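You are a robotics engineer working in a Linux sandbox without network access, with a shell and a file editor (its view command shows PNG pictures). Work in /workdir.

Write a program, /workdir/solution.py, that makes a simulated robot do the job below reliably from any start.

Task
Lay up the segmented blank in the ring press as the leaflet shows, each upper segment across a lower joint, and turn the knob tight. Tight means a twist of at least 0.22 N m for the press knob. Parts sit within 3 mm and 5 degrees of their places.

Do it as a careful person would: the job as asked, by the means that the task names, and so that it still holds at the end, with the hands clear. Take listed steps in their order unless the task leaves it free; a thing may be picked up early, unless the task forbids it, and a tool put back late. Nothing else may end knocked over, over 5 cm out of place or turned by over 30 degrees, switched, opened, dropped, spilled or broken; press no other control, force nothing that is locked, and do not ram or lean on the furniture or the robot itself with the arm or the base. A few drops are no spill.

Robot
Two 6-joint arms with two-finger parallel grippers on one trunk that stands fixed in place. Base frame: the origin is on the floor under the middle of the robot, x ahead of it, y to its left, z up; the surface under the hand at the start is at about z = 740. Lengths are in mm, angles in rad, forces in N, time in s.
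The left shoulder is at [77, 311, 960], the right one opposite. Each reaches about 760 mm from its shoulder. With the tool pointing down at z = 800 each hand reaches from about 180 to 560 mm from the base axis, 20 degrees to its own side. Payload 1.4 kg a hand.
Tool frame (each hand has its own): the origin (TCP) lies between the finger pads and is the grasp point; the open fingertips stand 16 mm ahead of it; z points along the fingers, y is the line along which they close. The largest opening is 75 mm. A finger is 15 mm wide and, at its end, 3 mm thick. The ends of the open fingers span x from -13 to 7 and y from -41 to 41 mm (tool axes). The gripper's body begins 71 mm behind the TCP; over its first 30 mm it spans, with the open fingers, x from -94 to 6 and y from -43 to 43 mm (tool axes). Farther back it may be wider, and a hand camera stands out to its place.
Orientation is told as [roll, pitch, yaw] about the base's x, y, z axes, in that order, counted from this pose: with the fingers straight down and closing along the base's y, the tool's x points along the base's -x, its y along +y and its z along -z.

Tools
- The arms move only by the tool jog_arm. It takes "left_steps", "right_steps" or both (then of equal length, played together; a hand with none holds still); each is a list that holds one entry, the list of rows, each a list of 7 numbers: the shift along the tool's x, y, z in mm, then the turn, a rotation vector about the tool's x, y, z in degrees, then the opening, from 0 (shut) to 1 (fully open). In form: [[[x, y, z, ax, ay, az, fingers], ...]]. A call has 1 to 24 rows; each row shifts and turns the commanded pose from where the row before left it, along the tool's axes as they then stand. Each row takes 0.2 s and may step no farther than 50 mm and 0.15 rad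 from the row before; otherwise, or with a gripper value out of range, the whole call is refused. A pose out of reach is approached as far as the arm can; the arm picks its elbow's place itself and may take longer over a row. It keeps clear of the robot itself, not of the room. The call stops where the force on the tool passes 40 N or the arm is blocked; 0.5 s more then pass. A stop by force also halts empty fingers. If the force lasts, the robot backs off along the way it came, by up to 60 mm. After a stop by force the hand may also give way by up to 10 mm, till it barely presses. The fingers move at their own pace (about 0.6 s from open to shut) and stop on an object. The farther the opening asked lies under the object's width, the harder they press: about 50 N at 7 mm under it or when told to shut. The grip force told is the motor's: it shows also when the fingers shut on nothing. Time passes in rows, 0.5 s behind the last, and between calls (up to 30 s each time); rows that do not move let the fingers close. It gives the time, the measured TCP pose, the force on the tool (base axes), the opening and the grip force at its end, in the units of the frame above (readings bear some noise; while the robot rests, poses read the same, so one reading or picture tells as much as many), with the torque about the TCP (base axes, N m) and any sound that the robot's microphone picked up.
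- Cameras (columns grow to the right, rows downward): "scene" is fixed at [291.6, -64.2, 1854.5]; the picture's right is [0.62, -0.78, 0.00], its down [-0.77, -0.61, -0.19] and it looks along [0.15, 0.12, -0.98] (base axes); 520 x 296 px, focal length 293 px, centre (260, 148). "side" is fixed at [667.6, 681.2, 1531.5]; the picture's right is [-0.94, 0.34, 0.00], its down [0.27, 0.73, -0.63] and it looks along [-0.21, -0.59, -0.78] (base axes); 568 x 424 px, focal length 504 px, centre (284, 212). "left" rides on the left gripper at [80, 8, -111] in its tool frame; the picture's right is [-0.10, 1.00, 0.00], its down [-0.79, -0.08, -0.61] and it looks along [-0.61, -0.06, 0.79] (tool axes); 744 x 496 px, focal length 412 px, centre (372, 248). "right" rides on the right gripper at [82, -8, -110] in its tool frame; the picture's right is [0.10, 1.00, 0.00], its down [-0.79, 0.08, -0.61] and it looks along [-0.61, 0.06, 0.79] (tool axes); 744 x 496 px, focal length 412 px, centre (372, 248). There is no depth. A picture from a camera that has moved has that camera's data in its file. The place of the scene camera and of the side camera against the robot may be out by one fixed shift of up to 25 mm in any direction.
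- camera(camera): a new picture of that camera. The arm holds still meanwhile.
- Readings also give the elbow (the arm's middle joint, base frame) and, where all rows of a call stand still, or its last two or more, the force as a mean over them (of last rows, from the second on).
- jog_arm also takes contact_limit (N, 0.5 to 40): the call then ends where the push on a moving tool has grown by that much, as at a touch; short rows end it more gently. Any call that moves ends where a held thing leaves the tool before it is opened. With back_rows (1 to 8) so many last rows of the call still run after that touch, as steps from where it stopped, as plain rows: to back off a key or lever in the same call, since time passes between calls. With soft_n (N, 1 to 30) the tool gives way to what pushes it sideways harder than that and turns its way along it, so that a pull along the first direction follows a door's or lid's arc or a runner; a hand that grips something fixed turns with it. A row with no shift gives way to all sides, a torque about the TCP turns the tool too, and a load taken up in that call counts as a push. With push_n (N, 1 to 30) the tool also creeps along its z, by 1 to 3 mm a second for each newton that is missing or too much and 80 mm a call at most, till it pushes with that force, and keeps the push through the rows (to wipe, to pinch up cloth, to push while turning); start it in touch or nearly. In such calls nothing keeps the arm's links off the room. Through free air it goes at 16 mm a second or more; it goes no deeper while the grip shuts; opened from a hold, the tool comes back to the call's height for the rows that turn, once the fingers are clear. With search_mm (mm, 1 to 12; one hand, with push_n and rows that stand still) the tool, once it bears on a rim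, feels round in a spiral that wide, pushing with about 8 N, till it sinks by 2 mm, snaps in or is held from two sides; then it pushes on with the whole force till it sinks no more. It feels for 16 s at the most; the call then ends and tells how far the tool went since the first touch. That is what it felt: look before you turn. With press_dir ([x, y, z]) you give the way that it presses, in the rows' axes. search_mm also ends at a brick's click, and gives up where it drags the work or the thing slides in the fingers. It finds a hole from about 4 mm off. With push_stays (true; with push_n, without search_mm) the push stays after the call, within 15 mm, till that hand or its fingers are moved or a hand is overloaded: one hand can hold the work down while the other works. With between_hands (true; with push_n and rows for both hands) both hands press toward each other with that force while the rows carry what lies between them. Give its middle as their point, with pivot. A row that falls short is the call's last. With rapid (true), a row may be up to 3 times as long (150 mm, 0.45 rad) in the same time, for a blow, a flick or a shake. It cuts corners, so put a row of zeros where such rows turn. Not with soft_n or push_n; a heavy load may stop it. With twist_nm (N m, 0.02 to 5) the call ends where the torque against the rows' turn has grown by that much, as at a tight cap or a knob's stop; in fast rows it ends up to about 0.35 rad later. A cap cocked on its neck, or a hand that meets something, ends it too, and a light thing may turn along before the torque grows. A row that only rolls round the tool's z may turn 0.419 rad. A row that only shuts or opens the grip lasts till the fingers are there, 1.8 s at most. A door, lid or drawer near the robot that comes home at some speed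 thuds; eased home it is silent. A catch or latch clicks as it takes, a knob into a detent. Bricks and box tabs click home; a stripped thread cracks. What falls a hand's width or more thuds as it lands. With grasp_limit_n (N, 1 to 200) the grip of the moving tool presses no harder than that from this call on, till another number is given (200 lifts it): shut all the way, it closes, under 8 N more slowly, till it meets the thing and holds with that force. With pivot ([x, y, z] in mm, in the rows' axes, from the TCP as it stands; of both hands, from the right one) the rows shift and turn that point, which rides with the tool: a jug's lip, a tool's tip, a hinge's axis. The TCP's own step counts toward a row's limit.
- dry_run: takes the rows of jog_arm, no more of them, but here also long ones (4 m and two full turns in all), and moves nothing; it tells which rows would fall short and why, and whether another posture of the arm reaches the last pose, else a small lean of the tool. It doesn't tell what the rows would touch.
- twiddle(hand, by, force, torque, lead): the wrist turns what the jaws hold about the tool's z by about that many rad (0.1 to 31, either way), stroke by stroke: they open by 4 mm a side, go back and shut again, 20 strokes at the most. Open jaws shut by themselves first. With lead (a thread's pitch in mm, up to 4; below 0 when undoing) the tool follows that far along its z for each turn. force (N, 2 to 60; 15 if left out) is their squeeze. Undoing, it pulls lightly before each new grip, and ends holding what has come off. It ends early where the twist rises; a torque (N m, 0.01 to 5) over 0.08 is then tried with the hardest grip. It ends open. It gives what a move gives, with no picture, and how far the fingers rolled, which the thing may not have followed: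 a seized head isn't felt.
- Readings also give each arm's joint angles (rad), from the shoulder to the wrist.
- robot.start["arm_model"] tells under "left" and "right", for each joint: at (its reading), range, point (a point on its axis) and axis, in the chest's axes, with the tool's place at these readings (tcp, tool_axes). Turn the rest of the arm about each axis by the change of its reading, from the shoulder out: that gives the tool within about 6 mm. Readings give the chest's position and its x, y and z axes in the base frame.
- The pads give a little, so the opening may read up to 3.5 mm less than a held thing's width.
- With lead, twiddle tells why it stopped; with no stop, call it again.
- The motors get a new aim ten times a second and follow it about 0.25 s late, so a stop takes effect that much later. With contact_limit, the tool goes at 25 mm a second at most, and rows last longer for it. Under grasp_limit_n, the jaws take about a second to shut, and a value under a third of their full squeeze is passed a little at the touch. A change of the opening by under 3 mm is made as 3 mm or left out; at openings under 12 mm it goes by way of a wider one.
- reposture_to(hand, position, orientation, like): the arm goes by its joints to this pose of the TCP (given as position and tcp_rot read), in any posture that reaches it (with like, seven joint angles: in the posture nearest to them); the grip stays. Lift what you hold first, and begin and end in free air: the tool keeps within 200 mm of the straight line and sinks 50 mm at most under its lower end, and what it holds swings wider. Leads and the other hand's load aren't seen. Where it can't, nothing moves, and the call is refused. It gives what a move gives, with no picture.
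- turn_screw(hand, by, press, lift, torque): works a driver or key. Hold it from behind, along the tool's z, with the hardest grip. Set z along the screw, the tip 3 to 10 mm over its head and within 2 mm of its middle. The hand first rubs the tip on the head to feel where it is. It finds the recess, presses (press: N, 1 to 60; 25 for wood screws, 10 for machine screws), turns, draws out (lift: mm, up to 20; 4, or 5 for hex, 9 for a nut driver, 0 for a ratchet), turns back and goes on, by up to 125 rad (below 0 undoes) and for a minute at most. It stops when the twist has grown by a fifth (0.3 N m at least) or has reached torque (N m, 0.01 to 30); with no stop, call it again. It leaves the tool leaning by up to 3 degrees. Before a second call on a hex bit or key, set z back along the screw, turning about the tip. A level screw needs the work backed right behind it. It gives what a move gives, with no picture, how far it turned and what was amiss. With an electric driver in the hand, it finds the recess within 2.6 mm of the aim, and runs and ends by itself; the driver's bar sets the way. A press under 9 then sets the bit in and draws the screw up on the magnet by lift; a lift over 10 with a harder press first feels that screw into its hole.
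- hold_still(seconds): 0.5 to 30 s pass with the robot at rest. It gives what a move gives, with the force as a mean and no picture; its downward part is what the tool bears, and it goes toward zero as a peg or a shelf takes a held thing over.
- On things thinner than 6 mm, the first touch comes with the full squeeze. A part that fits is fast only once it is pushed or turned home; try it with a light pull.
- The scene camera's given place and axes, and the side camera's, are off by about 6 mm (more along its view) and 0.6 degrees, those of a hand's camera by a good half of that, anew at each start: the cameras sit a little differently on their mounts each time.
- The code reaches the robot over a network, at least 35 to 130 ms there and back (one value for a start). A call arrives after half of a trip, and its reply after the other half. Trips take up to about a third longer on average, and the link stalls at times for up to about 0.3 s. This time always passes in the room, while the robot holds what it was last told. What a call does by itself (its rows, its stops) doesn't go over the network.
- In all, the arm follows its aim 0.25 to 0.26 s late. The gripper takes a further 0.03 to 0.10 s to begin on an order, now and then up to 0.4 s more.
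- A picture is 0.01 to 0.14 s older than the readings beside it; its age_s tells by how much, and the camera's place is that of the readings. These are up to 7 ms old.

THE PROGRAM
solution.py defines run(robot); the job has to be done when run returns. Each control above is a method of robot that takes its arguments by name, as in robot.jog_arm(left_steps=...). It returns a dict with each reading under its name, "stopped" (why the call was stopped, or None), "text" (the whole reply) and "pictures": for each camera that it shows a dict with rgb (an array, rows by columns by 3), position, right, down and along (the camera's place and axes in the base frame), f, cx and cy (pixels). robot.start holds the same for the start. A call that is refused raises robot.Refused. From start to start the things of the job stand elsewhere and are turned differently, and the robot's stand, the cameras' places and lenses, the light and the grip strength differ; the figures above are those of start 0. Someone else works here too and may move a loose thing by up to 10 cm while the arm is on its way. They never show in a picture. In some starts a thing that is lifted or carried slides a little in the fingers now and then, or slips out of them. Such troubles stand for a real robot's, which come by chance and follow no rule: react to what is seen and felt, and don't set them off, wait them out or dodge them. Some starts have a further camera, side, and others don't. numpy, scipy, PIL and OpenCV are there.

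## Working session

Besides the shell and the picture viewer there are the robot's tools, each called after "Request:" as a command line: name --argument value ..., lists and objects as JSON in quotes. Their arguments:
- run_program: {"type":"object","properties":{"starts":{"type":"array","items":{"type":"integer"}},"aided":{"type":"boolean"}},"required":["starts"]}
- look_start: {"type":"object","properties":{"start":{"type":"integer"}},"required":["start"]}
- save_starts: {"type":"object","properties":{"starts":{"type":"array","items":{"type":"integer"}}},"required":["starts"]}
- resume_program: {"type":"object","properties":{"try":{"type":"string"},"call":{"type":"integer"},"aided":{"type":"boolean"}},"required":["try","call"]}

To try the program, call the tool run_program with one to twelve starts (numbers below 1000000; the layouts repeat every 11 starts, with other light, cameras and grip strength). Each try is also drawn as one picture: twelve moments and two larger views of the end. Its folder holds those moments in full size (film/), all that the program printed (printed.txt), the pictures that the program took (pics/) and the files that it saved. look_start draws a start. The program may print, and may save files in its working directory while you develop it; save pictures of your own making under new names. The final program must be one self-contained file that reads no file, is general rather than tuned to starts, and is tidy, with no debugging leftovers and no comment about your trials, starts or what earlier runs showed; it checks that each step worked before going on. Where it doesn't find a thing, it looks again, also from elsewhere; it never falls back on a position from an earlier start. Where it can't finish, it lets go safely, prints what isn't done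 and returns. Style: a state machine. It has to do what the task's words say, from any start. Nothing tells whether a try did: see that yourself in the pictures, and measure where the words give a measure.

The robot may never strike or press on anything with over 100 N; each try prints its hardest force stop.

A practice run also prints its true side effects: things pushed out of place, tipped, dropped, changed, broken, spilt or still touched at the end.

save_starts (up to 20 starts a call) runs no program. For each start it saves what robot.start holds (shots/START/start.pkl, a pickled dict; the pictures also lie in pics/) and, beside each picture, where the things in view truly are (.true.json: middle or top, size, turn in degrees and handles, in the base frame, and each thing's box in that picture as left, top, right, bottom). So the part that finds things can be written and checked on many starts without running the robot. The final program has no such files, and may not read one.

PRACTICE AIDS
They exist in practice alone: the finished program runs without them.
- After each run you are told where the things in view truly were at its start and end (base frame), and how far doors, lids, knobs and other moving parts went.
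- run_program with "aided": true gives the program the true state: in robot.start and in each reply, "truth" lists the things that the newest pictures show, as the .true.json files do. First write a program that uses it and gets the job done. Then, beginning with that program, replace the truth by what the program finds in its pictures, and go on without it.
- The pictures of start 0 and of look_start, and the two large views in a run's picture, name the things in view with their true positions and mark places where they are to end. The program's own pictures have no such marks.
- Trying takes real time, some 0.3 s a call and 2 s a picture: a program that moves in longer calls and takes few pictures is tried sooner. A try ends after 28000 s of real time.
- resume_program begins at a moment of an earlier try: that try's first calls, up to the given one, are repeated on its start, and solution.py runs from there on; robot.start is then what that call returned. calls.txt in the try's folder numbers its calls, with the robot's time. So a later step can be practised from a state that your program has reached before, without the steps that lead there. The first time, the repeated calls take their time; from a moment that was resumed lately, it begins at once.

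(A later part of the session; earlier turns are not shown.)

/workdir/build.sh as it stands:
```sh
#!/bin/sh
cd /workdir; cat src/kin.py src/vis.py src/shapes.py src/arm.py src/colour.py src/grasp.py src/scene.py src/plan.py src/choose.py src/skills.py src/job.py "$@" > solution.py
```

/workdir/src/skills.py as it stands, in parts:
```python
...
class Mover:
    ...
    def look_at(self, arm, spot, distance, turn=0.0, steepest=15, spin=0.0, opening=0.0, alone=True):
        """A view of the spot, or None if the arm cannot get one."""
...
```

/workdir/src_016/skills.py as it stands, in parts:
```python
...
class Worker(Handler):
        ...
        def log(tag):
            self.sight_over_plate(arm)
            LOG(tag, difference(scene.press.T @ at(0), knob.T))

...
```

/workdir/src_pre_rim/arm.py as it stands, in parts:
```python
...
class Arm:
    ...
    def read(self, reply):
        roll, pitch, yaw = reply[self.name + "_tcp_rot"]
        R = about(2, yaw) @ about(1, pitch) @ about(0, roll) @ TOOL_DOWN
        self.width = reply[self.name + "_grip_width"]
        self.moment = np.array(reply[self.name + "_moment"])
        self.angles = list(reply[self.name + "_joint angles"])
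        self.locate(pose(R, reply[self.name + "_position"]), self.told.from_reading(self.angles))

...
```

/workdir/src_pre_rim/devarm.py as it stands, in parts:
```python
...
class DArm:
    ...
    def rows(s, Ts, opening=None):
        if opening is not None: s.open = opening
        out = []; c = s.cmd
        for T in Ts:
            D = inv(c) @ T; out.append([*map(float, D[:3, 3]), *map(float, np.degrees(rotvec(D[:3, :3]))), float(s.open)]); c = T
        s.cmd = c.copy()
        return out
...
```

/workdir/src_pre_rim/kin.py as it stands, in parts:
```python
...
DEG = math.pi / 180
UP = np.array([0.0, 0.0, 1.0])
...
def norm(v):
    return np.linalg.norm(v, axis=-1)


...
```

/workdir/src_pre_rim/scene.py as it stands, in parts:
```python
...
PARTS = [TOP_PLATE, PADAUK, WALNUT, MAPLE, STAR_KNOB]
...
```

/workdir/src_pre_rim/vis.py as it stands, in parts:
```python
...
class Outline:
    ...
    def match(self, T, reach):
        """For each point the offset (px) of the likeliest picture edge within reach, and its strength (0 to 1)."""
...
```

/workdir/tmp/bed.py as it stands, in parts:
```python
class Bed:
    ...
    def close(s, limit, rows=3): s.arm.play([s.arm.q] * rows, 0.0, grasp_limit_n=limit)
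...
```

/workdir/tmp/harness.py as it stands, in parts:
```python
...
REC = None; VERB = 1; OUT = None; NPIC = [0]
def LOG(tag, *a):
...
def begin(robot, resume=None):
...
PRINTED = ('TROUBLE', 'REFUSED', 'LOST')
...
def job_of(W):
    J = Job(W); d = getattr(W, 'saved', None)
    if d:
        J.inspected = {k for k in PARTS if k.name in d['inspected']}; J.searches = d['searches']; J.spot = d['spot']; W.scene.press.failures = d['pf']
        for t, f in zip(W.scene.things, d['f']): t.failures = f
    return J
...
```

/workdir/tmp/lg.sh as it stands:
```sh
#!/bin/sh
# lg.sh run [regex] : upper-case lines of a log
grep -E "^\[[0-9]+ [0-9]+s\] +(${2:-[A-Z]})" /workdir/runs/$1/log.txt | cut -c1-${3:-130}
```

```bash
cd /workdir && cat > tmp/res.py <<'EOF'
RESUME='/workdir/runs/044_start63/state865.pkl'
def variant():
    for i in range(100):
        try: os.close(os.open(f'/workdir/tmp/var{i}.lock', os.O_CREAT | os.O_EXCL)); return i
        except FileExistsError: pass
def ring(tag):
    T = REC.truth
    T = T['things'] if isinstance(T, dict) else T
    if isinstance(T, dict): T = sum([v['things'] if isinstance(v, dict) else v for v in T.values()], [])
    pr = [t for t in T or [] if t['name'] == 'ring press']
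    if not pr: return LOG('RING', tag, 'no press')
    px, py = pr[0]['centre'][:2]; yaw = pr[0]['yaw'] + 90; rows = {}
    for t in T:
        if t['name'][:3] in ('map', 'pad'):
            x, y = t['centre'][:2]; a = math.degrees(math.atan2(y - py, x - px)) - yaw; i = int(round((a - 22.5) / 45)) % 8
            u = (22.5 + 45 * i + yaw) * DEG; r = np.array([math.cos(u), math.sin(u)]); d = np.array([x - px, y - py]) - 52 * r
            rows[i] = '%4.1f,%4.1f' % (d @ [r[1], -r[0]], d @ r)
    oth = ['%s(%d,%d,%d,y%d)' % (t['name'][-5:], t['centre'][0] - px, t['centre'][1] - py, t['centre'][2], t.get('yaw', 0)) for t in T if 'plate' in t['name'] or 'knob' in t['name']]
    LOG('RING', '%-7s' % tag, (int(px), int(py), int(yaw)), ' | '.join(rows.get(i, ' ' * 9) for i in range(8)), *oth)
def run(robot):
    V = variant()
    W = begin(robot, RESUME); J = job_of(W); S = W.scene
    global PRINTED; PRINTED += ('RING', 'KNOB rise', 'STEADY', 'again', 'TIGHT', 'VARIANT')
    LOG('VARIANT', V, time.strftime('%H:%M:%S'))
    J.inspected = set(PARTS)
    look = S.look
    def look2(arm):
        v = look(arm)
        if norm((arm.T - S.press.T)[:2, 3]) < 130:
            try: ring('%d' % W.turned)
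            except Exception as e: LOG('RING', repr(e), str(REC.truth)[:200])
        return v
    S.look = look2
    if V % 2: W.FREE_TURN = 1930.0
    J.run(J.choose)
    W.look_at(S.arms[0], S.press.p + 30 * UP, 245, steepest=45); ring('end')
    LOG('VARIANT', V, time.strftime('%H:%M:%S'))
EOF
rm -f tmp/var*.lock; ./build.sh tmp/harness.py tmp/res.py && python3 -c "import solution"
```

```text
(no output)
```

Request:
resume_program --try "044_start63" --call 865 --aided true

```text
start 63: the program ran to its end; ended at 1811 s after 147 calls; force stops 0; side effects: none; picture: runs/046_start63/film.png
truly, at the start (base frame, mm): ring press middle [570.0, -50.0, 796.0], turned -90.0 degrees; walnut segment middle [434.0, -9.0, 760.0], turned -101.0 degrees; walnut segment middle [339.0, 91.0, 751.0], turned 126.0 degrees; walnut segment middle [348.0, 303.0, 751.0], turned 25.0 degrees; walnut segment middle [459.0, 374.0, 754.0], turned -4.0 degrees; walnut segment middle [525.0, -205.0, 760.0], turned -90.0 degrees; walnut segment middle [393.0, -122.0, 751.0], turned 110.0 degrees; walnut segment middle [294.0, -342.0, 751.0], turned 107.0 degrees; walnut segment middle [464.0, -441.0, 760.0], turned 102.0 degrees; maple segment middle [698.0, 91.0, 760.0], turned -76.0 degrees; maple segment middle [578.0, 111.0, 760.0], turned 39.0 degrees; maple segment middle [557.0, 204.0, 760.0], turned -18.0 degrees; maple segment middle [621.0, 323.0, 760.0], turned 140.0 degrees; padauk segment middle [740.0, -106.0, 754.0], turned -91.0 degrees; padauk segment middle [689.0, -217.0, 760.0], turned 80.0 degrees; padauk segment middle [525.0, -290.0, 760.0], turned -90.0 degrees
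truly, at the end (base frame, mm): ring press middle [491.0, -70.0, 796.0], turned -90.0 degrees; walnut segment middle [492.0, -121.0, 772.0], turned -180.0 degrees; walnut segment middle [491.0, -18.0, 772.0], turned 0.0 degrees; walnut segment middle [528.0, -32.0, 772.0], turned -45.0 degrees; walnut segment middle [439.0, -69.0, 772.0], turned -90.0 degrees; walnut segment middle [455.0, -33.0, 772.0], turned 45.0 degrees; walnut segment middle [454.0, -107.0, 772.0], turned 135.0 degrees; maple segment middle [512.0, -120.0, 794.0], turned -162.0 degrees; maple segment middle [540.0, -50.0, 794.0], turned -69.0 degrees; maple segment middle [468.0, -21.0, 794.0], turned 23.0 degrees; maple segment middle [437.0, -98.0, 794.0], turned 112.0 degrees; padauk segment middle [511.0, -21.0, 794.0], turned -22.0 degrees; padauk segment middle [471.0, -120.0, 794.0], turned 157.0 degrees; padauk segment middle [434.0, -58.0, 794.0], turned 67.0 degrees; press plate middle [491.0, -70.0, 820.0], turned 59.0 degrees; press knob middle [491.0, -70.0, 847.0], turned 57.0 degrees
 283     (491, -70, 0) -1.0, 0.4 | -0.3, 0.9 | -1.0, 0.4 | -2.1, 0.2 | -2.0, 0.8 | -0.7, 1.8 | -0.1,-0.0 | -1.2, 0.5
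[938 1636s] RING 403     (491, -70, 0) -1.0, 0.4 | -0.3, 0.9 | -1.0, 0.4 | -2.1, 0.2 | -2.0, 0.8 | -0.7, 1.8 | -0.1,-0.0 | -1.2, 0.5
[943 1648s] RING 527     (491, -70, 0) -1.0, 0.4 | -0.3, 0.9 | -1.0, 0.4 | -2.1, 0.2 | -2.0, 0.8 | -0.7, 1.8 | -0.1,-0.0 | -1.2, 0.5
[948 1659s] RING 646     (491, -70, 0) -1.0, 0.4 | -0.3, 0.9 | -1.0, 0.4 | -2.1, 0.2 | -2.0, 0.8 | -0.7, 1.8 | -0.1,-0.0 | -1.2, 0.5
[954 1671s] RING 769     (491, -70, 0) -1.0, 0.4 | -0.3, 0.9 | -1.0, 0.4 | -2.1, 0.2 | -2.0, 0.8 | -0.7, 1.8 | -0.1,-0.0 | -1.2, 0.5
[959 1683s] RING 890     (491, -70, 0) -1.0, 0.4 | -0.3, 0.9 | -1.0, 0.4 | -2.1, 0.2 | -2.0, 0.8 | -0.7, 1.8 | -0.1,-0.0 | -1.2, 0.5
[964 1694s] RING 1009    (491, -70, 0) -1.0, 0.4 | -0.3, 0.9 | -1.0, 0.4 | -2.1, 0.2 | -2.0, 0.8 | -0.7, 1.8 | -0.1,-0.0 | -1.2, 0.5
[969 1705s] RING 1133    (491, -70, 0) -1.0, 0.4 | -0.3, 0.9 | -1.0, 0.4 | -3.4, 0.7 | -2.9, 1.1 | -0.7, 1.8 | -0.1,-0.0 |  0.6, 1.3 plate(0,0,820,y59)
[974 1716s] RING 1251    (491, -70, 0) -1.0, 0.4 | -0.3, 0.9 | -1.0, 0.4 | -4.7, 1.2 | -3.0, 3.4 | -0.7, 1.8 |  0.3, 0.9 |  2.1, 3.0 plate(0,0,820,y59)  knob(0,0,849,y-28)
[980 1730s] RING 1376    (491, -70, 0) -1.0, 0.4 | -0.3, 0.9 | -2.0, 0.8 | -6.4, 2.7 | -3.6, 4.7 | -0.7, 1.8 |  0.3, 0.9 |  3.2, 5.6 plate(0,0,820,y59)  knob(0,0,848,y-153)
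[985 1742s] RING 1496    (491, -70, 0) -0.6, 1.3 | -0.3, 0.9 | -2.0, 0.8 | -7.7, 3.2 | -4.1, 6.0 | -0.7, 1.8 | -0.3, 2.2 |  3.7, 6.9 plate(0,0,820,y59)  knob(0,0,848,y88)
[990 1754s] RING 1618    (491, -70, 0) -0.6, 1.3 | -0.3, 0.9 | -2.0, 0.8 | -9.0, 3.8 | -4.7, 7.3 | -0.7, 1.8 | -0.3, 2.2 |  4.3, 8.2 plate(0,0,820,y59)  knob(0,0,847,y-33)
[995 1765s] RING 1739    (491, -70, 0) -0.6, 1.3 | -0.3, 0.9 | -2.9, 1.1 | -10.3, 4.3 | -5.2, 8.6 | -0.7, 1.8 | -0.3, 2.2 |  5.2, 8.6 plate(0,0,820,y59)  knob(0,0,847,y-151)
[1002 1783s] RING 1863    (491, -70, 0) -0.6, 1.3 | -0.3, 0.9 | -2.5, 2.1 | -11.7, 4.9 | -5.2, 8.6 | -0.7, 1.8 | -0.3, 2.2 |  5.2, 8.6 plate(0,0,820,y59)  knob(0,0,847,y84)
[1005 1791s] again 11.55 36.80
[1008 1799s] TIGHT 1895.03
[1012 1811s] RING 1895    (491, -70, 0)  0.3, 0.9 | -0.3, 0.9 | -2.5, 2.1 | -10.7, 5.3 | -5.2, 8.6 | -0.7, 1.8 | -0.3, 2.2 |  6.1, 9.0 plate(0,0,820,y59)
[1012 1811s] RING end     (491, -70, 0)  0.3, 0.9 | -0.3, 0.9 | -2.5, 2.1 | -10.7, 5.3 | -5.2, 8.6 | -0.7, 1.8 | -0.3, 2.2 |  6.1, 9.0 plate(0,0,820,y59)
[1012 1811s] VARIANT 0 21:04:15
```

```bash
cd /workdir && sh tmp/lg.sh 046_start63 'VARIANT|KNOB|STEADY|STROKE|TWIST|again|TROUBLE|state' 200; sh tmp/lg.sh 046_start63 'RING' 200 | head -14
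```

```text
[865 1498s] VARIANT 0 20:42:00
[865 1498s] state choose
[865 1498s] state pick
[875 1516s] state start_knob
[889 1536s] KNOB [ 0.4 -0.4 -1.   0.1 -0.1 -0. ]
[893 1543s] KNOB rise 5.86 [-1.3  1.   6.5]
[901 1560s] KNOB [-2.  -2.1 -1.1  1.  -0.6 -0.1]
[905 1567s] KNOB rise 0.08 [-2.1  1.5  2.5]
[907 1571s] state choose
[907 1571s] state tighten
[907 1571s] STROKES right 33 85 120
[916 1587s] STEADY [-1.7  2.2 -3.5] [-0.5, 0.4, 8.4]
[926 1608s] STROKE [-0.6 -1.5  6.7 -0.2  0.4 65.4] -20 161 [ 0.   0.4 -0.9] [500.4 -64. ] 9.40
[931 1619s] STROKE [ -0.3   0.2   5.2  -0.4   0.1 -31.7] 3 284 [0.9 0.7 0.6] [501.  -64.7] 8.70
[936 1631s] STROKE [  -0.3    0.5    5.2   -0.4   -0.4 -155.1] 0 404 [ 0.1  0.4 -0.2] [501.  -64.9] 9.80
[941 1643s] STROKE [-0.3  0.   4.4 -0.1  0.5 89.2] 4 528 [-0.9  0.5 -0.1] [500.9 -64.6] 9.30
[946 1654s] STROKE [ -0.4   0.8   3.6  -0.4   0.1 -36.6] -2 646 [ 0.  -0.1  0.4] [500.8 -64.6] 9.10
[951 1665s] STROKE [  -0.5    0.9    3.2   -0.4   -0.4 -151.5] 3 770 [ 0.1 -0.8 -0.5] [500.4 -64.1] 9.40
[957 1678s] STROKE [-0.4  1.1  3.2 -0.1  0.4 85.5] 1 891 [-0.4 -0.3  0.8] [500.4 -64.1] 9.30
[962 1689s] STROKE [  0.1   0.6   2.9  -0.4   0.1 -36.4] -1 1009 [-0.7 -0.5 -0.4] [500.2 -63.6] 8.40
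[967 1700s] STROKE [  -0.4    0.8    2.    -0.4   -0.4 -150.2] 5 1134 [-0.2  0.3  0.5] [500.3 -64. ] 8.30
[972 1712s] STROKE [-0.2  0.6  2.1 -0.1  0.4 82.3] -3 1251 [-0.5 -0.  -0.5] [500.2 -64.3] 8.40
[978 1724s] STROKE [ -0.4   0.8   1.1  -0.4   0.2 -29.1] 6 1377 [-1.   0.4 -0.7] [500.4 -64. ] 8.70
[983 1737s] STROKE [  -0.3    0.8    1.2   -0.4   -0.4 -155.1] 0 1497 [0.6 0.4 0.7] [500.3 -64. ] 8.80
[988 1748s] STROKE [-0.3  0.7  0.8 -0.1  0.4 86.3] 1 1618 [-0.5  0.4 -0.5] [500.5 -64.1] 8.10
[993 1760s] STROKE [ -0.3   0.1   0.1  -0.4   0.1 -34. ] 1 1739 [-0.3  0.7 -0.1] [500.2 -64.1] 8.60
[999 1776s] STROKE [  -0.4    0.1   -0.4   -0.4   -0.4 -151. ] 4 1863 [0.1 0.9 0.4] [500.2 -64.1] 9.00
[1004 1787s] TWIST the right arm stopped: stopped in row 6 (right hand): the torque grew by the amount asked; the commanded pose is now the measured one [  5.  -3. -11.]
[1005 1791s] TWIST the right arm stopped: stopped in row 13 (right hand): the torque grew by the amount asked; the commanded pose is now the measured one [11.  5. -6.]
[1005 1791s] again 11.55 36.80
[1006 1793s] STROKE [-0.3 -0.4  0.1 -0.1  0.4 84.4] -1 1895 [ 0.3  0.1 -0.4] [500.2 -63.6] 0.40
[1012 1811s] VARIANT 0 21:04:15
[878 1523s] RING 0       (494, -74, 1)           |           | -1.0, 0.8 | -1.6, 1.1 | -1.0, 0.8 | -0.3, 0.6 | -0.1, 0.4 |           plate(0,0,820,y60)  knob(-6,-3,868,y125)
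[880 1525s] RING 0       (494, -74, 1)           |           | -1.0, 0.8 | -1.6, 1.1 | -1.0, 0.8 | -0.3, 0.6 | -0.1, 0.4 |           plate(0,0,820,y60)  knob(-4,1,857,y126)
[885 1532s] RING 0       (494, -74, 1)           |           | -1.0, 0.8 | -1.6, 1.1 | -1.0, 0.8 | -0.3, 0.6 | -0.1, 0.4 |           plate(0,0,820,y60)  knob(-2,1,857,y126)
[888 1535s] RING 0       (494, -74, 1)           |           | -1.0, 0.8 | -1.6, 1.1 | -1.0, 0.8 | -0.3, 0.6 | -0.1, 0.4 |           plate(0,0,820,y60)  knob(-2,1,859,y126)
[891 1540s] RING 59      (494, -74, 1) -0.6, 1.7 |  0.3, 1.9 | -1.0, 0.8 | -1.6, 1.1 | -1.0, 0.8 | -0.3, 0.6 | -0.1, 0.4 |           plate(0,0,820,y60)  knob(2,3,854,y66)
[893 1543s] RING 59      (494, -74, 1) -0.6, 1.7 |  0.3, 1.9 | -1.0, 0.8 | -1.6, 1.1 | -1.0, 0.8 | -0.3, 0.6 | -0.1, 0.4 |           plate(0,0,820,y60)  knob(0,5,860,y66)
[897 1556s] RING 59      (494, -74, 1)           |           | -1.0, 0.8 | -1.6, 1.1 | -1.0, 0.8 | -0.3, 0.6 | -0.1, 0.4 |           plate(0,0,820,y60)  knob(2,2,862,y126)
[899 1558s] RING 59      (494, -74, 1)           |           | -1.0, 0.8 | -1.6, 1.1 | -1.0, 0.8 | -0.3, 0.6 | -0.1, 0.4 |           plate(0,0,820,y60)  knob(0,0,861,y125)
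[903 1565s] RING 59      (494, -73, 1) -0.1, 0.4 |  0.6, 0.9 | -1.4,-0.1 | -2.5, 0.8 | -1.0, 0.8 | -0.6, 1.5 |  0.3, 1.3 |           plate(0,-1,820,y60)  knob(0,0,853,y65)
[905 1567s] RING 59      (492, -71, 0) -1.0, 0.4 | -1.6, 1.5 | -2.0, 0.8 | -2.5, 1.1 | -0.6, 1.3 | -0.3, 0.9 | -0.1,-0.0 |           plate(0,0,822,y59)  knob(0,0,854,y65)
[911 1580s] RING 59      (491, -70, 0) -1.0, 0.4 | -0.3, 0.9 | -1.4,-0.5 | -2.1, 0.2 | -2.0, 0.8 | -0.7, 1.8 | -0.1,-0.0 |           plate(0,-1,820,y59)  knob(0,0,853,y65)
[920 1595s] RING 59      (491, -70, 0) -1.0, 0.4 | -0.3, 0.9 | -1.4,-0.5 | -2.1, 0.2 | -2.0, 0.8 | -0.7, 1.8 | -0.1,-0.0 |           plate(0,-1,820,y59)  knob(0,0,853,y65)
[922 1597s] RING 59      (491, -70, 0) -1.0, 0.4 | -0.3, 0.9 | -1.4,-0.5 | -2.1, 0.2 | -2.0, 0.8 | -0.7, 1.8 | -0.1,-0.0 | -1.2, 0.5
[928 1613s] RING 160     (491, -70, 0) -1.0, 0.4 | -0.3, 0.9 | -1.4,-0.5 | -2.1, 0.2 | -2.0, 0.8 | -0.7, 1.8 | -0.1,-0.0 | -1.2, 0.5 plate(0,-1,820,y59)
```

View /workdir/runs/046_start63/film.png

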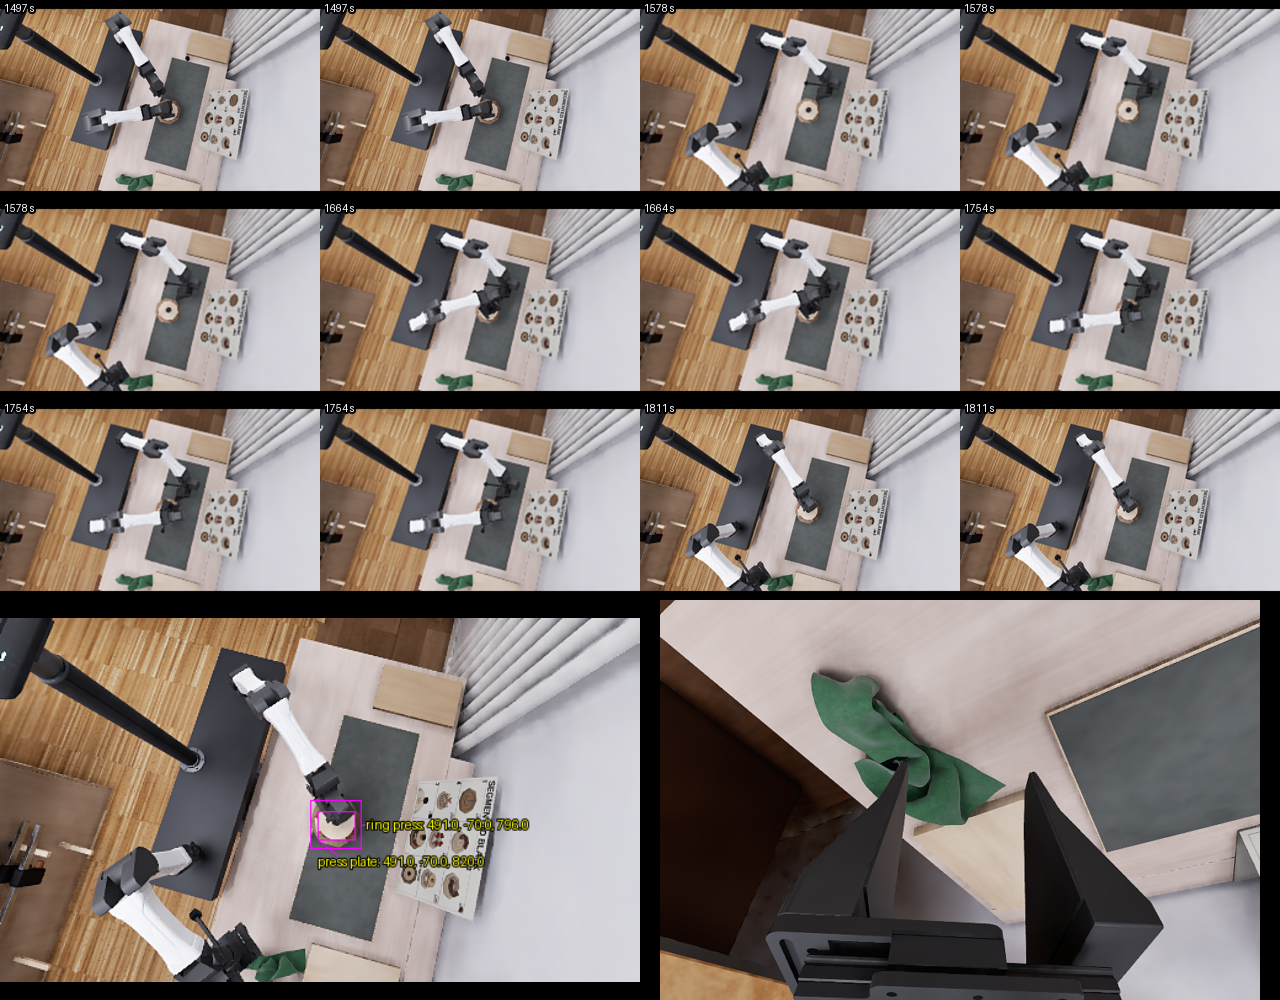

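```bash
cd /workdir && ls -l --time-style=+%H:%M:%S runs/046_start63/v*.jpg | awk '{print $6,$7}' | sed 's#runs/046_start63/##' | tr '\n' ' '; echo; ls -l --time-style=+%H:%M:%S runs/046_start63/pics | awk '{print $6,$7}' | grep png | tr '\n' ' '; echo; for r in runs/033_start* runs/044_start*; do echo $r $(grep -E 'again|TIGHT' $r/log.txt | sed 's/\[[^]]*\]//' | tr '\n' ' '); done; nproc; uptime
```

```text
20:42:12 v0869.jpg 20:42:25 v0875.jpg 20:42:36 v0878.jpg 20:42:41 v0880.jpg 20:42:54 v0885.jpg 20:43:00 v0888.jpg 20:43:18 v0891.jpg 20:43:26 v0893.jpg 20:43:54 v0897.jpg 20:44:00 v0899.jpg 20:44:28 v0903.jpg 20:44:43 v0905.jpg 20:45:05 v0911.jpg 20:45:54 v0920.jpg 20:46:04 v0922.jpg 20:47:08 v0928.jpg 20:47:54 v0933.jpg 20:48:41 v0938.jpg 20:49:26 v0943.jpg 20:50:11 v0948.jpg 20:51:03 v0954.jpg 20:51:47 v0959.jpg 20:52:32 v0964.jpg 20:53:43 v0969.jpg 20:55:10 v0974.jpg 20:56:54 v0980.jpg 20:58:28 v0985.jpg 21:00:00 v0990.jpg 21:01:27 v0995.jpg 21:03:01 v1002.jpg 
00:00:00 1003_right.png 00:00:00 1008_right.png 00:00:00 1013_right.png 00:00:00 1020_right.png 00:00:00 1025_right.png 00:00:00 1030_right.png 00:00:00 1035_right.png 00:00:00 1040_right.png 00:00:00 1046_right.png 00:00:00 1051_right.png 00:00:00 1057_right.png 00:00:00 1062_right.png 00:00:00 1069_right.png 00:00:00 1079_left.png 00:00:00 929_left.png 00:00:00 933_left.png 00:00:00 939_left.png 00:00:00 942_left.png 00:00:00 944_left.png 00:00:00 949_left.png 00:00:00 952_left.png 00:00:00 955_left.png 00:00:00 957_left.png 00:00:00 961_left.png 00:00:00 963_left.png 00:00:00 967_left.png 00:00:00 969_left.png 00:00:00 976_left.png 00:00:00 985_right.png 00:00:00 987_right.png 00:00:00 993_right.png 00:00:00 998_right.png 
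runs/033_start35 state look_again again 3.93 36.20 TIGHT 2016.11
runs/033_start36 state look_again state look_again again 0.42 36.70 TIGHT 2022.57
runs/033_start37 again 1.61 36.90 TIGHT 2009.65
runs/033_start38 state look_again again 7.60 36.00 TIGHT 1976.98
runs/033_start39 state look_again state look_again state look_again state look_again again 5.69 36.90 TIGHT 2017.14
runs/033_start40 state look_again again 12.18 36.50 TIGHT 1997.35
runs/033_start41 state look_again state look_again state look_again state look_again state look_again state look_again state look_again state look_again state look_again state look_again
runs/033_start42 state look_again again 17.94 36.30 again 0.11 37.40 TIGHT 2043.15
runs/033_start43 again 0.20 37.20 TIGHT 2010.07
runs/033_start44 state look_again again -0.55 36.40 TIGHT 2007.35
runs/033_start45 state look_again again 0.05 36.90 TIGHT 2023.87
runs/033_start52 state think_again state look_again state look_again state look_again state look_again state look_again state look_again state look_again state look_again state look_again state look_again state look_again state look_again state look_again
runs/044_start53 again 0.11 37.10 TIGHT 2048.09
runs/044_start54 state look_again again 6.83 36.40 TIGHT 2008.05
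runs/044_start55 again 17.67 37.40 again 0.72 37.10 TIGHT 2141.66
runs/044_start56 again 0.34 37.40 TIGHT 2029.35
runs/044_start57 state look_again state look_again again 3.55 36.30 TIGHT 2014.61
runs/044_start58 state look_again state look_again again 15.41 36.10 again 0.28 37.50 TIGHT 2033.66
runs/044_start59 again 2.52 36.40 TIGHT 2009.30
runs/044_start60 state look_again again 17.24 36.10 again 0.24 37.20 TIGHT 2021.95
runs/044_start61 state look_again state look_again state look_again state look_again state look_again state look_again state look_again state look_again state look_again state look_again state look_again state look_again state look_again state look_again
runs/044_start62 state look_again again 17.10 36.70 again 0.30 36.30 TIGHT 2020.66
runs/044_start63 state look_again state look_again state look_again state look_again state look_again state look_again state look_again state look_again state look_again state look_again state look_again state look_again state look_again state look_again state look_again state look_again
runs/044_start74 state look_again state look_again state look_again state look_again state look_again state look_again state look_again state look_again state look_again state look_again state look_again state look_again state look_again state look_again state look_again state look_again state look_again state look_again state look_again state look_again
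2
 21:07:27 up 19:09,  0 users,  load average: 0.08, 0.05, 0.03
```

```bash
cd /workdir && head -30 runs/046_start63/calls.txt; tail -5 runs/046_start63/calls.txt; ls -l --time-style=+%H:%M:%S runs/044_start53/state*.pkl runs/044_start53/v0[78]*.jpg | awk '{print $6,$7}' | sed 's#runs/044_start53/##' | sort | tr '\n' ' '
```

```text
1 2.7 s jog_arm
2 6.3 s jog_arm
3 7.6 s jog_arm
4 7.7 s camera
5 10.4 s jog_arm
6 10.5 s camera
7 13.1 s jog_arm
8 13.3 s camera
9 16.6 s jog_arm
10 16.8 s camera
11 21.9 s jog_arm
12 22.0 s camera
13 26.8 s jog_arm
14 26.9 s camera
15 31.6 s jog_arm
16 35.5 s jog_arm
17 36.7 s jog_arm
18 36.8 s camera
19 39.5 s jog_arm
20 39.7 s camera
21 43.4 s jog_arm
22 43.5 s camera
23 48.7 s jog_arm
24 48.8 s camera
25 53.8 s jog_arm
26 53.9 s camera
27 57.0 s jog_arm
28 57.1 s camera
29 62.1 s jog_arm
30 66.8 s jog_arm
1008 1799.4 s jog_arm
1009 1801.5 s jog_arm
1010 1806.1 s jog_arm
1011 1810.8 s jog_arm
1012 1810.9 s camera
18:35:37 state56.pkl 18:36:28 state72.pkl 18:37:07 state89.pkl 18:38:10 state104.pkl 18:38:56 state122.pkl 18:39:44 state134.pkl 18:40:26 state149.pkl 18:41:17 state169.pkl 18:42:23 state192.pkl 18:43:29 state215.pkl 18:44:39 state241.pkl 18:45:27 state261.pkl 18:46:22 state281.pkl 18:47:10 state303.pkl 18:48:39 state345.pkl 18:49:43 state369.pkl 18:50:04 state376.pkl 18:51:17 state405.pkl 18:52:17 state432.pkl 18:53:22 state459.pkl 18:54:23 state485.pkl 18:54:44 state491.pkl 18:55:57 state521.pkl 18:57:11 state550.pkl 18:57:58 state567.pkl 18:59:26 state602.pkl 19:00:13 state619.pkl 19:01:43 state653.pkl 19:02:05 state660.pkl 19:03:49 state696.pkl 19:04:02 v0700.jpg 19:04:15 v0704.jpg 19:04:29 v0707.jpg 19:04:35 v0709.jpg 19:04:40 v0711.jpg 19:05:16 state716.pkl 19:06:15 v0727.jpg 19:06:24 v0729.jpg 19:07:09 v0735.jpg 19:07:54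 v0741.jpg 19:08:36 v0746.jpg 19:09:17 v0751.jpg 19:09:59 v0756.jpg 19:10:38 v0761.jpg 19:11:22 v0766.jpg 19:12:00 v0771.jpg 19:12:41 v0776.jpg 19:13:25 v0781.jpg 19:14:08 v0786.jpg 19:14:48 v0791.jpg 19:15:30 v0796.jpg 19:16:35 v0802.jpg 19:17:55 v0808.jpg 19:19:22 v0814.jpg 
```

```bash
cd /workdir && cat > tmp/wall.py <<'EOF'
import re,os,sys,glob
for R in sys.argv[1:]:
    L=open(R+'/log.txt').read().split('\n');rows=[];on=False;turned=0
    for l in L:
        if 'state start_knob' in l: on=True
        m=re.match(r'\[(\d+) (\d+)s\] (knob|plate) ',l)
        if on and m and m[3]=='knob':
            f=R+'/v%04d.jpg'%int(m[1])
            if os.path.exists(f): rows.append((int(m[2]),os.path.getmtime(f)))
    print(R[5:],' '.join('%4.1f'%((b[1]-a[1])/max(b[0]-a[0],1)) for a,b in zip(rows[1:],rows[2:])))
EOF
python3 tmp/wall.py runs/033_start{35,36,37,38,39,40,42,43,44,45} runs/044_start{53,54,55,56,57,58,59,60,62} runs/046_start63 runs/02[5-9]_start28 runs/030_start28; for r in 025 027 028 030; do echo == $r; sh tmp/lg.sh ${r}_start28 'SNAP|SPIN|STROKE|STEADY' 150 | head -60; done
```

```text
033_start35  3.4  3.0  2.6  2.9  2.6  3.0  3.6  3.7  4.4  3.6  4.8  5.2  5.1  5.3  3.9  4.4
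033_start36  3.1  3.1  3.4  3.3  3.2  3.4  3.2  2.8  2.9  3.2  3.7  3.4  3.1  3.5  3.5  3.7
033_start37  4.1  3.2  3.3  3.2  4.1  4.5  3.7  3.2  3.9  4.0  4.6  4.5  4.2  3.7  4.1  4.5
033_start38  3.7  3.0  2.8  3.1  2.7  3.7  4.0  2.8  3.1  4.0  4.3  3.9  3.9  3.4  4.2  2.2  4.1
033_start39  4.0  4.1  4.2  4.1  3.7  3.4  3.1  3.2  3.4  4.1  3.6  3.7  3.9  3.8  4.4  4.3
033_start40  3.2  3.8  4.4  4.4  3.1  3.9  4.2  4.0  4.1  4.5  3.6  3.6  3.9  4.1  4.3  4.7
033_start42  3.5  3.2  2.3  2.4  2.7  2.5  3.0  3.7  3.8  2.9  3.0  3.1  3.4  3.4  4.4  4.4  4.7
033_start43  3.4  2.7  2.4  2.3  2.6  2.5  2.9  3.6  3.4  2.8  3.3  3.1  3.5  3.3  4.0  4.1
033_start44  3.0  2.5  2.4  2.7  2.7  2.8  3.0  2.5  2.7  2.9  3.2  3.2  2.9  3.4  3.7  3.4
033_start45  3.0  3.7  3.5  2.5  3.2  3.2  3.4  3.1  3.9  3.9  3.7  2.9  3.2  3.0  3.9  4.5
044_start53  3.7  3.8  3.5  3.7  3.8  3.6  3.9  3.5  3.7  3.7  3.9  3.7  3.5  4.1  4.7  4.8
044_start54  3.6  3.7  3.4  3.6  3.7  3.4  3.5  3.2  4.0  3.6  3.8  3.5  3.8  3.9  4.4  5.4
044_start55  3.6  3.6  3.6  3.3  3.5  3.5  3.8  3.4  4.1  4.0  3.7  4.0  4.4  4.2  4.5  5.3  6.1  5.6
044_start56  4.1  3.9  3.9  3.6  3.9  3.8  3.7  4.1  4.5  4.4  4.6  4.9  4.9  4.8  5.6  5.6
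044_start57  4.2  4.1  4.3  4.0  4.1  4.1  4.0  4.2  4.9  4.7  4.7  5.5  5.2  5.7  6.1  5.9
044_start58  4.4  4.5  4.3  5.2  4.8  4.5  5.2  4.8  5.7  6.1  6.2  5.7  5.5  5.3  5.4  5.2  6.9
044_start59  3.3  3.4  3.2  3.5  3.5  3.0  3.2  3.4  3.8  4.3  3.7  4.0  3.9  4.4  4.9  5.3
044_start60  3.5  4.2  4.1  4.6  4.0  4.1  4.8  4.9  4.7  5.3  4.8  4.4  5.0  4.3  4.7  6.0  5.5
044_start62  3.6  4.2  4.0  4.3  3.7  4.2  3.8  4.1  4.3  4.4  4.8  4.7  5.1  5.6  6.7  6.0  5.5
046_start63  4.0  4.2  3.9  3.7  4.1  4.3  3.7  4.1  6.5  7.9  7.4  7.8  7.7  7.9  5.2
025_start28  2.4  2.4  2.2  2.1  2.3  2.1  1.8  1.6  1.4  3.0  3.2  3.4  5.3  4.3  4.0  4.4  4.8
026_start28  2.4  1.9  2.0  1.7  1.4  1.6  1.4  1.5  2.3  1.7  1.4  1.5  1.5  1.6
027_start28  2.5  2.1  2.0  2.4  1.9  1.7  1.8  1.5  1.9  1.4  2.4  1.7  3.2  2.8  2.6
028_start28  1.9  2.0  1.7  1.6  1.7  2.2  1.6  1.6  2.0  1.6  2.0  1.7  2.5  2.3  3.9
029_start28  1.6  1.6  1.2  1.7  1.3  1.8  1.4  1.7  1.7  1.4  2.0  1.7  3.0  2.5
030_start28  3.9  3.4  3.8  4.6  4.7  4.1  3.8  4.1  4.8  5.0  4.7  4.7  4.8  5.2  6.4
== 025
[708 1133s] SNAP begin 0.85 [505.6  60.7] -2.92 11:-0.0,1.9 12:-0.6,0.0 14:0.1,0.9 15:0.2,1.1
[713 1143s] SPIN 120 120 [-0.5  0.1 -3. ] 36.30 [-5.2, 2.1, 0.6] [ -3. -15.   6.]
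[720 1159s] SPIN 120 120 [-0.7  3.2 -4.2] 37.00 [2.5, -1.4, -0.9] [5. 0. 2.]
[728 1176s] SPIN 120 120 [ 0.2  2.8 -3.8] 37.00 [-2.3, 1.3, -0.5] [ 9. -3.  5.]
[735 1191s] SPIN 120 120 [ 0.1  3.4 -3.4] 37.40 [1.5, -0.4, -0.2] [ 8. -4.  2.]
[742 1207s] SPIN 120 120 [ 0.4  3.  -4.6] 37.40 [-3.1, 0.4, 0.4] [ 0. -3.  3.]
[751 1226s] SPIN 120 120 [ 0.1  4.8 -6.6] 36.50 [5.2, -1.7, 0.1] [ 5. -2.  0.]
[759 1244s] SPIN 120 120 [-1.2  2.3 -6. ] 36.50 [-2.2, 1.2, 0.4] [ 5. -7. 10.]
[768 1264s] SPIN 120 120 [-1.7  0.7 -4.1] 36.50 [-2.6, -0.2, -0.3] [ 5. -4.  5.]
[771 1270s] SNAP high light 0.89 [502.6  61.6] -4.85 11:-0.0,1.8 12:-0.1,0.1 14:-0.1,0.9 15:0.4,0.9
[776 1284s] SPIN 71.95 72 [ 0.8  0.3 -0. ] 36.70 [-4.7, 0.2, 0.5] [ 2. -2.  5.]
[779 1290s] SNAP high light 0.88 [502.5  61.5] -4.90 11:0.0,1.8 12:0.1,0.0 14:-0.2,0.9 15:0.2,1.0
[784 1299s] SPIN 120 120 [-1.8  2.2 -4.6] 36.90 [-0.5, -0.7, 0.9] [ 8. -3.  6.]
[787 1305s] SNAP high light 0.89 [501.1  62.9] -6.01 11:-0.5,1.8 12:0.2,0.0 14:-0.2,0.2 15:0.1,1.0
[793 1316s] SPIN 120 120 [-1.   1.2 -3.9] 37.00 [0.7, -1.5, 0.1] [ 5. -2.  5.]
[796 1322s] SNAP high light 0.87 [499.9  63.9] -6.95 11:-0.9,2.3 12:0.2,0.0 14:-0.6,0.4 15:0.0,1.0
[802 1333s] SPIN 120 120 [-0.3  3.1 -5.1] 36.70 [3.1, -1.9, -0.7] [  3. -12.  12.]
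[805 1340s] SNAP high light 0.84 [497.7  67.2] -9.71 11:-1.7,2.7 12:-0.1,0.1 14:-0.6,-1.0 15:-0.0,1.3
[811 1348s] SNAP gripped 0.87 [497.8  67.1] -9.71 11:-1.8,2.8 12:-0.2,-0.1 14:-0.7,-0.5 15:0.1,1.2
[813 1359s] SNAP held 10 s 0.86 [497.8  67.2] -9.71 11:-3.1,3.6 12:-0.2,-0.0 14:-0.6,2.2 15:-0.6,1.9
[815 1365s] SPIN 100 100 [-1.4  0.6 -0.7] 35.90 [5.8, -3.4, 1.8] [19. 11.  4.]
[816 1365s] SNAP plain cw 0.85 [497.7  67.2] -9.66 11:-3.9,4.4 12:-0.1,-0.0 14:-0.5,2.2 15:-0.7,2.5
[817 1370s] SPIN -100 -99 [-0.1  0.7  0.7] 35.90 [-1.9, 1.4, -0.3] [17.  9. -7.]
[818 1370s] SNAP plain ccw 0.85 [497.8  67.3] -9.70 11:-4.5,4.9 12:-0.1,0.0 14:-0.4,1.9 15:-0.9,2.9
[825 1383s] SPIN 100 100 [ 1.1  5.9 -0.1] 35.50 [-2.3, 0.1, -3.5] [-17. -24.   9.]
[826 1383s] SNAP pull cw 0.87 [500.4  75. ] -15.26 11:-5.3,5.8 12:0.1,0.2 14:-0.7,2.0 15:-1.1,3.7
[827 1388s] SPIN -100 -99 [-2.4  1.4  0.8] 35.50 [0.1, 0.1, -3.0] [10. 15.  1.]
[828 1388s] SNAP pull ccw 0.32 [489.  71.] -15.76
[836 1407s] SPIN 71.48 72 [ 0.5 -2.3 -0.9] 35.30 [6.5, -1.9, 6.1] [23.  4.  3.]
[837 1407s] SNAP push cw 0.51 [488.7  66.8] -10.38 11:-5.9,7.0 12:-0.2,-0.2 14:-0.6,3.6 15:-3.5,5.6
[838 1412s] SPIN -100 -99 [-1.   0.3  0.4] 35.30 [-3.8, 2.8, 4.8] [12. 45. -9.]
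[839 1412s] SNAP push ccw 0.84 [492.7  72.3] -5.20 11:-6.6,8.1 12:0.1,0.1 14:-0.9,6.1 15:-3.3,4.7
[846 1429s] SPIN 86.89 86 [-1.  -0.6 -0.8] 36.10 [5.1, -2.6, 2.0] [17. 26. 11.]
[847 1429s] SNAP fast cw 0.84 [492.7  72.4] -5.22 11:-7.3,8.7 12:0.2,0.2 14:-1.4,6.5 15:-1.7,5.1
[848 1434s] SPIN -100 -99 [-0.3  0.5  0.7] 36.10 [1.0, -1.0, 0.5] [20.  5.  0.]
[849 1434s] SNAP fast ccw 0.84 [492.7  72.4] -5.15 11:-7.8,9.1 12:0.3,0.1 14:-1.8,7.0 15:-1.2,5.3
[858 1457s] SPIN 100 100 [-0.4 -1.1 -0.8] 35.90 [2.4, -1.8, 1.1] [ 9. 11.  1.]
[859 1457s] SNAP slow cw 0.85 [492.8  72.3] -5.22 11:-8.6,10.2 12:0.4,0.1 14:-2.7,7.7 15:-1.2,5.8
[861 1468s] SPIN -100 -99 [-1.1 -0.5  0.7] 35.90 [1.4, -1.8, 2.0] [ 4. 20. -6.]
[862 1468s] SNAP slow ccw 0.84 [493.   72.4] -5.21 11:-9.0,10.9 12:0.5,0.1 14:-3.3,9.4 15:-1.2,6.0
== 027
[704 1128s] SPIN plan left 30 120 33.00
[708 1133s] SPIN 22 38.50 7 2.60 128 [-0.3  0.1  0.3] 52.10
[712 1142s] SPIN 22 38.50 7 2.80 128 [ 0.  -0.   0.4] 52.10
[717 1157s] SPIN 22 38.50 6 2.40 93 [0.3 0.3 2. ] 51.70
[720 1165s] SPIN 22 38.50 7 2.80 128 [-1.   0.9  0.2] 51.90
[725 1179s] SPIN 22 38.50 6 2.20 95 [ 2.   0.5 -1. ] 51.50
[730 1194s] SPIN 22 38.50 6 2.30 93 [0.3 1.3 0.7] 52.10
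[733 1202s] SPIN 22 38.50 7 2.90 128 [-1.6  0.4 -1.1] 52.40
[738 1217s] SPIN 22 38.50 5 2.10 88 [0.5 1.9 0.2] 52.10
[741 1225s] SPIN 22 38.50 7 3.00 128 [-1.2  1.6 -1.2] 52.40
[746 1240s] SPIN 22 38.50 5 2.10 88 [-0.   1.2 -1.9] 52.10
[749 1248s] SPIN 22 38.50 7 2.60 127 [-0.3 -0.6 -1.2] 52.20
[753 1261s] SPIN 22 38.50 6 2.30 98 [-0.3  1.7 -0.9] 51.90
[759 1272s] SNAP base 0.87 [495.9  56.2] -8.01 11:-0.8,1.1 12:-0.4,0.8 14:0.3,-0.7 15:-0.5,1.3
[760 1275s] SPIN 22 38.50 7 2.90 128 [-3.1 -0.6 -1.6] 52.10
[762 1280s] SNAP whirl 0.86 [489.5  58.3] -12.74 11:-1.5,1.1 12:-0.5,0.8 15:-1.0,1.3
[766 1288s] SPIN 22 38.50 6 3.40 96 [-3.  -7.3 -4.5] 51.90
[768 1293s] SNAP whirl 0.87 [490.6  59.5] -13.00 11:-1.7,1.1 12:-0.5,0.9 15:-1.3,1.2
[771 1300s] SPIN 22 38.50 6 2.40 105 [ 0.5  1.7 -1.1] 51.70
[773 1306s] SNAP whirl 0.86 [491.   59.4] -13.12 11:-2.1,1.0 12:-0.4,0.9 15:-1.3,1.1
[778 1313s] SNAP rest 5 s 0.88 [490.8  59.6] -13.12 11:-2.9,1.3 12:-0.4,1.0 15:-1.5,1.5
[778 1313s] SNAP press pose (np.float64(-1.850935947996395), 280, 40, 55)
== 028
[704 1128s] SPIN plan left 30 120 33.00
[707 1132s] SPIN 22 38.50 7 2.80 128 [ 1.  -0.5  0.4] 52.10
[710 1140s] SPIN 22 38.50 7 2.80 128 [-0.2 -0.2  0.3] 51.70
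[715 1155s] SPIN 22 38.50 5 2.20 89 [ 0.8 -0.4  0.8] 51.90
[720 1170s] SPIN 22 38.50 5 2.10 89 [ 1.1 -0.7  0.6] 51.90
[725 1185s] SPIN 22 38.50 5 2.20 89 [ 1.5 -0.   0.2] 51.90
[728 1193s] SPIN 22 38.50 7 2.90 128 [-0.4 -0.3  0.3] 51.70
[733 1207s] SPIN 22 38.50 5 2.00 89 [ 2.4 -0.5 -1. ] 51.90
[738 1222s] SPIN 22 38.50 6 2.40 95 [-0.3  0.1  0.3] 52.20
[741 1230s] SPIN 22 38.50 7 2.70 128 [ 1.4 -0.4 -0.9] 52.10
[746 1244s] SPIN 22 38.50 6 2.40 96 [-0.9  1.5 -1.5] 51.90
[749 1252s] SPIN 22 38.50 7 2.60 127 [ 0.6 -0.3 -0.7] 51.90
[754 1267s] SPIN 22 38.50 6 2.30 94 [-0.3  2.1 -1.5] 51.70
[760 1277s] SNAP base 0.86 [499.1  59.2] -8.35 11:-0.7,0.5 12:-0.6,0.2 15:-0.4,0.5
[762 1281s] SPIN 22 38.50 7 3.60 76 [-5.2  0.8 -1.4] 52.10
[766 1289s] SPIN 22 38.50 7 2.60 125 [-0.4  2.3 -2.1] 51.70
[769 1297s] SPIN 22 38.50 7 2.90 125 [-3.6  0.6 -0.1] 52.10
[774 1309s] SNAP whirled 0.87 [487.   64.8] -16.41 11:-1.6,0.4 12:-0.8,0.4 15:-1.0,0.6
[778 1319s] SNAP rest 8 s 0.87 [486.9  64.8] -16.41 11:-2.8,1.0 12:-0.7,0.3 15:-1.7,1.4
[778 1319s] SNAP press pose (np.float64(25.66182586895092), 280, 40, (45, 90))
[785 1335s] SNAP touch [-1.  -2.7 -3.5]
[786 1336s] SNAP force [3.0, 0.9, 7.3]
== 030
[705 1126s] SNAP before 0.78 [506.4  58.5] -1.68 10:0.2,0.9 11:0.4,1.0 13:-2.1,0.9 14:0.1,0.5
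[710 1136s] SNAP before 0.87 [506.6  59.3] -1.78 11:-0.3,1.1 12:-0.4,0.0 14:0.1,-0.2 15:0.1,0.8
[710 1136s] STROKES left 33 35 120
[716 1153s] STEADY [-2.6 -1.1 -6.3] [0.9, 0.0, 9.2]
[726 1172s] STROKE [  0.7   0.7   4.3   0.    0.  -24.6] 0 121 [-0.7 -3.3 -1.2] [507.8  59.3] [1.1, 1.2, 9.1]
[733 1189s] STROKE [   0.7    0.7    3.9   -0.    -0.  -145.7] -1 119 [-0.1  0.5 -1.5] [506.4  57.3] [0.2, -0.2, 9.6]
[739 1204s] STROKE [ 0.9  0.7  3.5  0.   0.  95.2] 0 120 [-0.1 -1.  -1.2] [506.6  57.7] [-0.2, 0.1, 8.6]
[745 1220s] STROKE [  1.1   0.9   3.    0.    0.  -25.1] 0 120 [-1.  -0.9 -1.5] [506.6  57.9] [1.2, 1.3, 9.2]
[751 1235s] STROKE [   1.1    0.9    2.6   -0.    -0.  -144.9] 0 120 [ 0.  -0.3 -1.4] [506.4  57.4] [0.7, 0.5, 9.8]
[757 1250s] STROKE [ 1.3  0.9  2.2  0.   0.  94.7] 0 120 [ 0.8 -0.8 -1.3] [506.   57.5] [0.7, 0.2, 8.6]
[763 1267s] STROKE [  1.2   0.8   1.8   0.    0.  -25. ] 0 120 [ 0.1 -1.1 -1. ] [506.2  57.4] [-0.5, -0.1, 8.4]
[769 1282s] STROKE [   1.4    0.9    1.4   -0.    -0.  -145.1] 0 120 [-0.6 -0.8 -1.2] [506.   57.2] [0.3, 0.4, 9.6]
[775 1298s] STROKE [ 1.4  0.9  1.   0.   0.  94.9] 0 120 [-0.5 -1.  -1.3] [506.3  57.7] [-0.3, 0.0, 8.8]
[781 1313s] STROKE [  1.5   0.9   0.6   0.    0.  -25.3] 0 120 [-0.8 -0.  -1.2] [505.9  56.9] [0.3, -0.6, 8.8]
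[787 1328s] STROKE [   1.4    0.8    0.2   -0.    -0.  -145.2] 0 120 [-0.4 -1.  -1.3] [506.2  57.4] [0.1, 0.6, 9.2]
[793 1344s] STROKE [ 1.3  0.8 -0.2  0.   0.  95. ] 0 120 [ 0.3 -0.5 -1.3] [506.2  57.3] [-0.1, 0.7, 8.9]
[799 1359s] STROKE [  1.5   0.8  -0.7   0.    0.  -25.1] 0 120 [-0.5 -0.5 -1.3] [505.7  56.9] [-0.1, -0.3, 8.4]
[805 1374s] STROKE [   1.4    0.8   -1.    -0.    -0.  -144.9] 0 120 [ 0.3 -0.6 -1.4] [506.   57.3] [0.0, -0.4, 9.0]
[811 1390s] STROKE [ 1.4  0.7 -1.4  0.   0.  94.9] 0 120 [-0.  -1.4 -1.2] [506.2  57.4] [0.3, 0.3, 8.4]
[817 1409s] STROKE [  1.1   0.8  -1.4   0.    0.  -25.2] 0 120 [-0.2 -1.2 -1.4] [506.5  57.2] [-0.4, 0.7, 0.2]
[827 1430s] SNAP after 0.81 [505.8  58. ] -2.19 10:0.7,0.4 11:-0.6,1.6 13:-2.2,2.3 14:-0.0,-0.8
[832 1439s] SNAP after 0.88 [506.3  60. ] -2.22 11:-1.8,1.8 12:-0.2,1.4 14:-0.0,-1.4 15:-0.2,2.3
```

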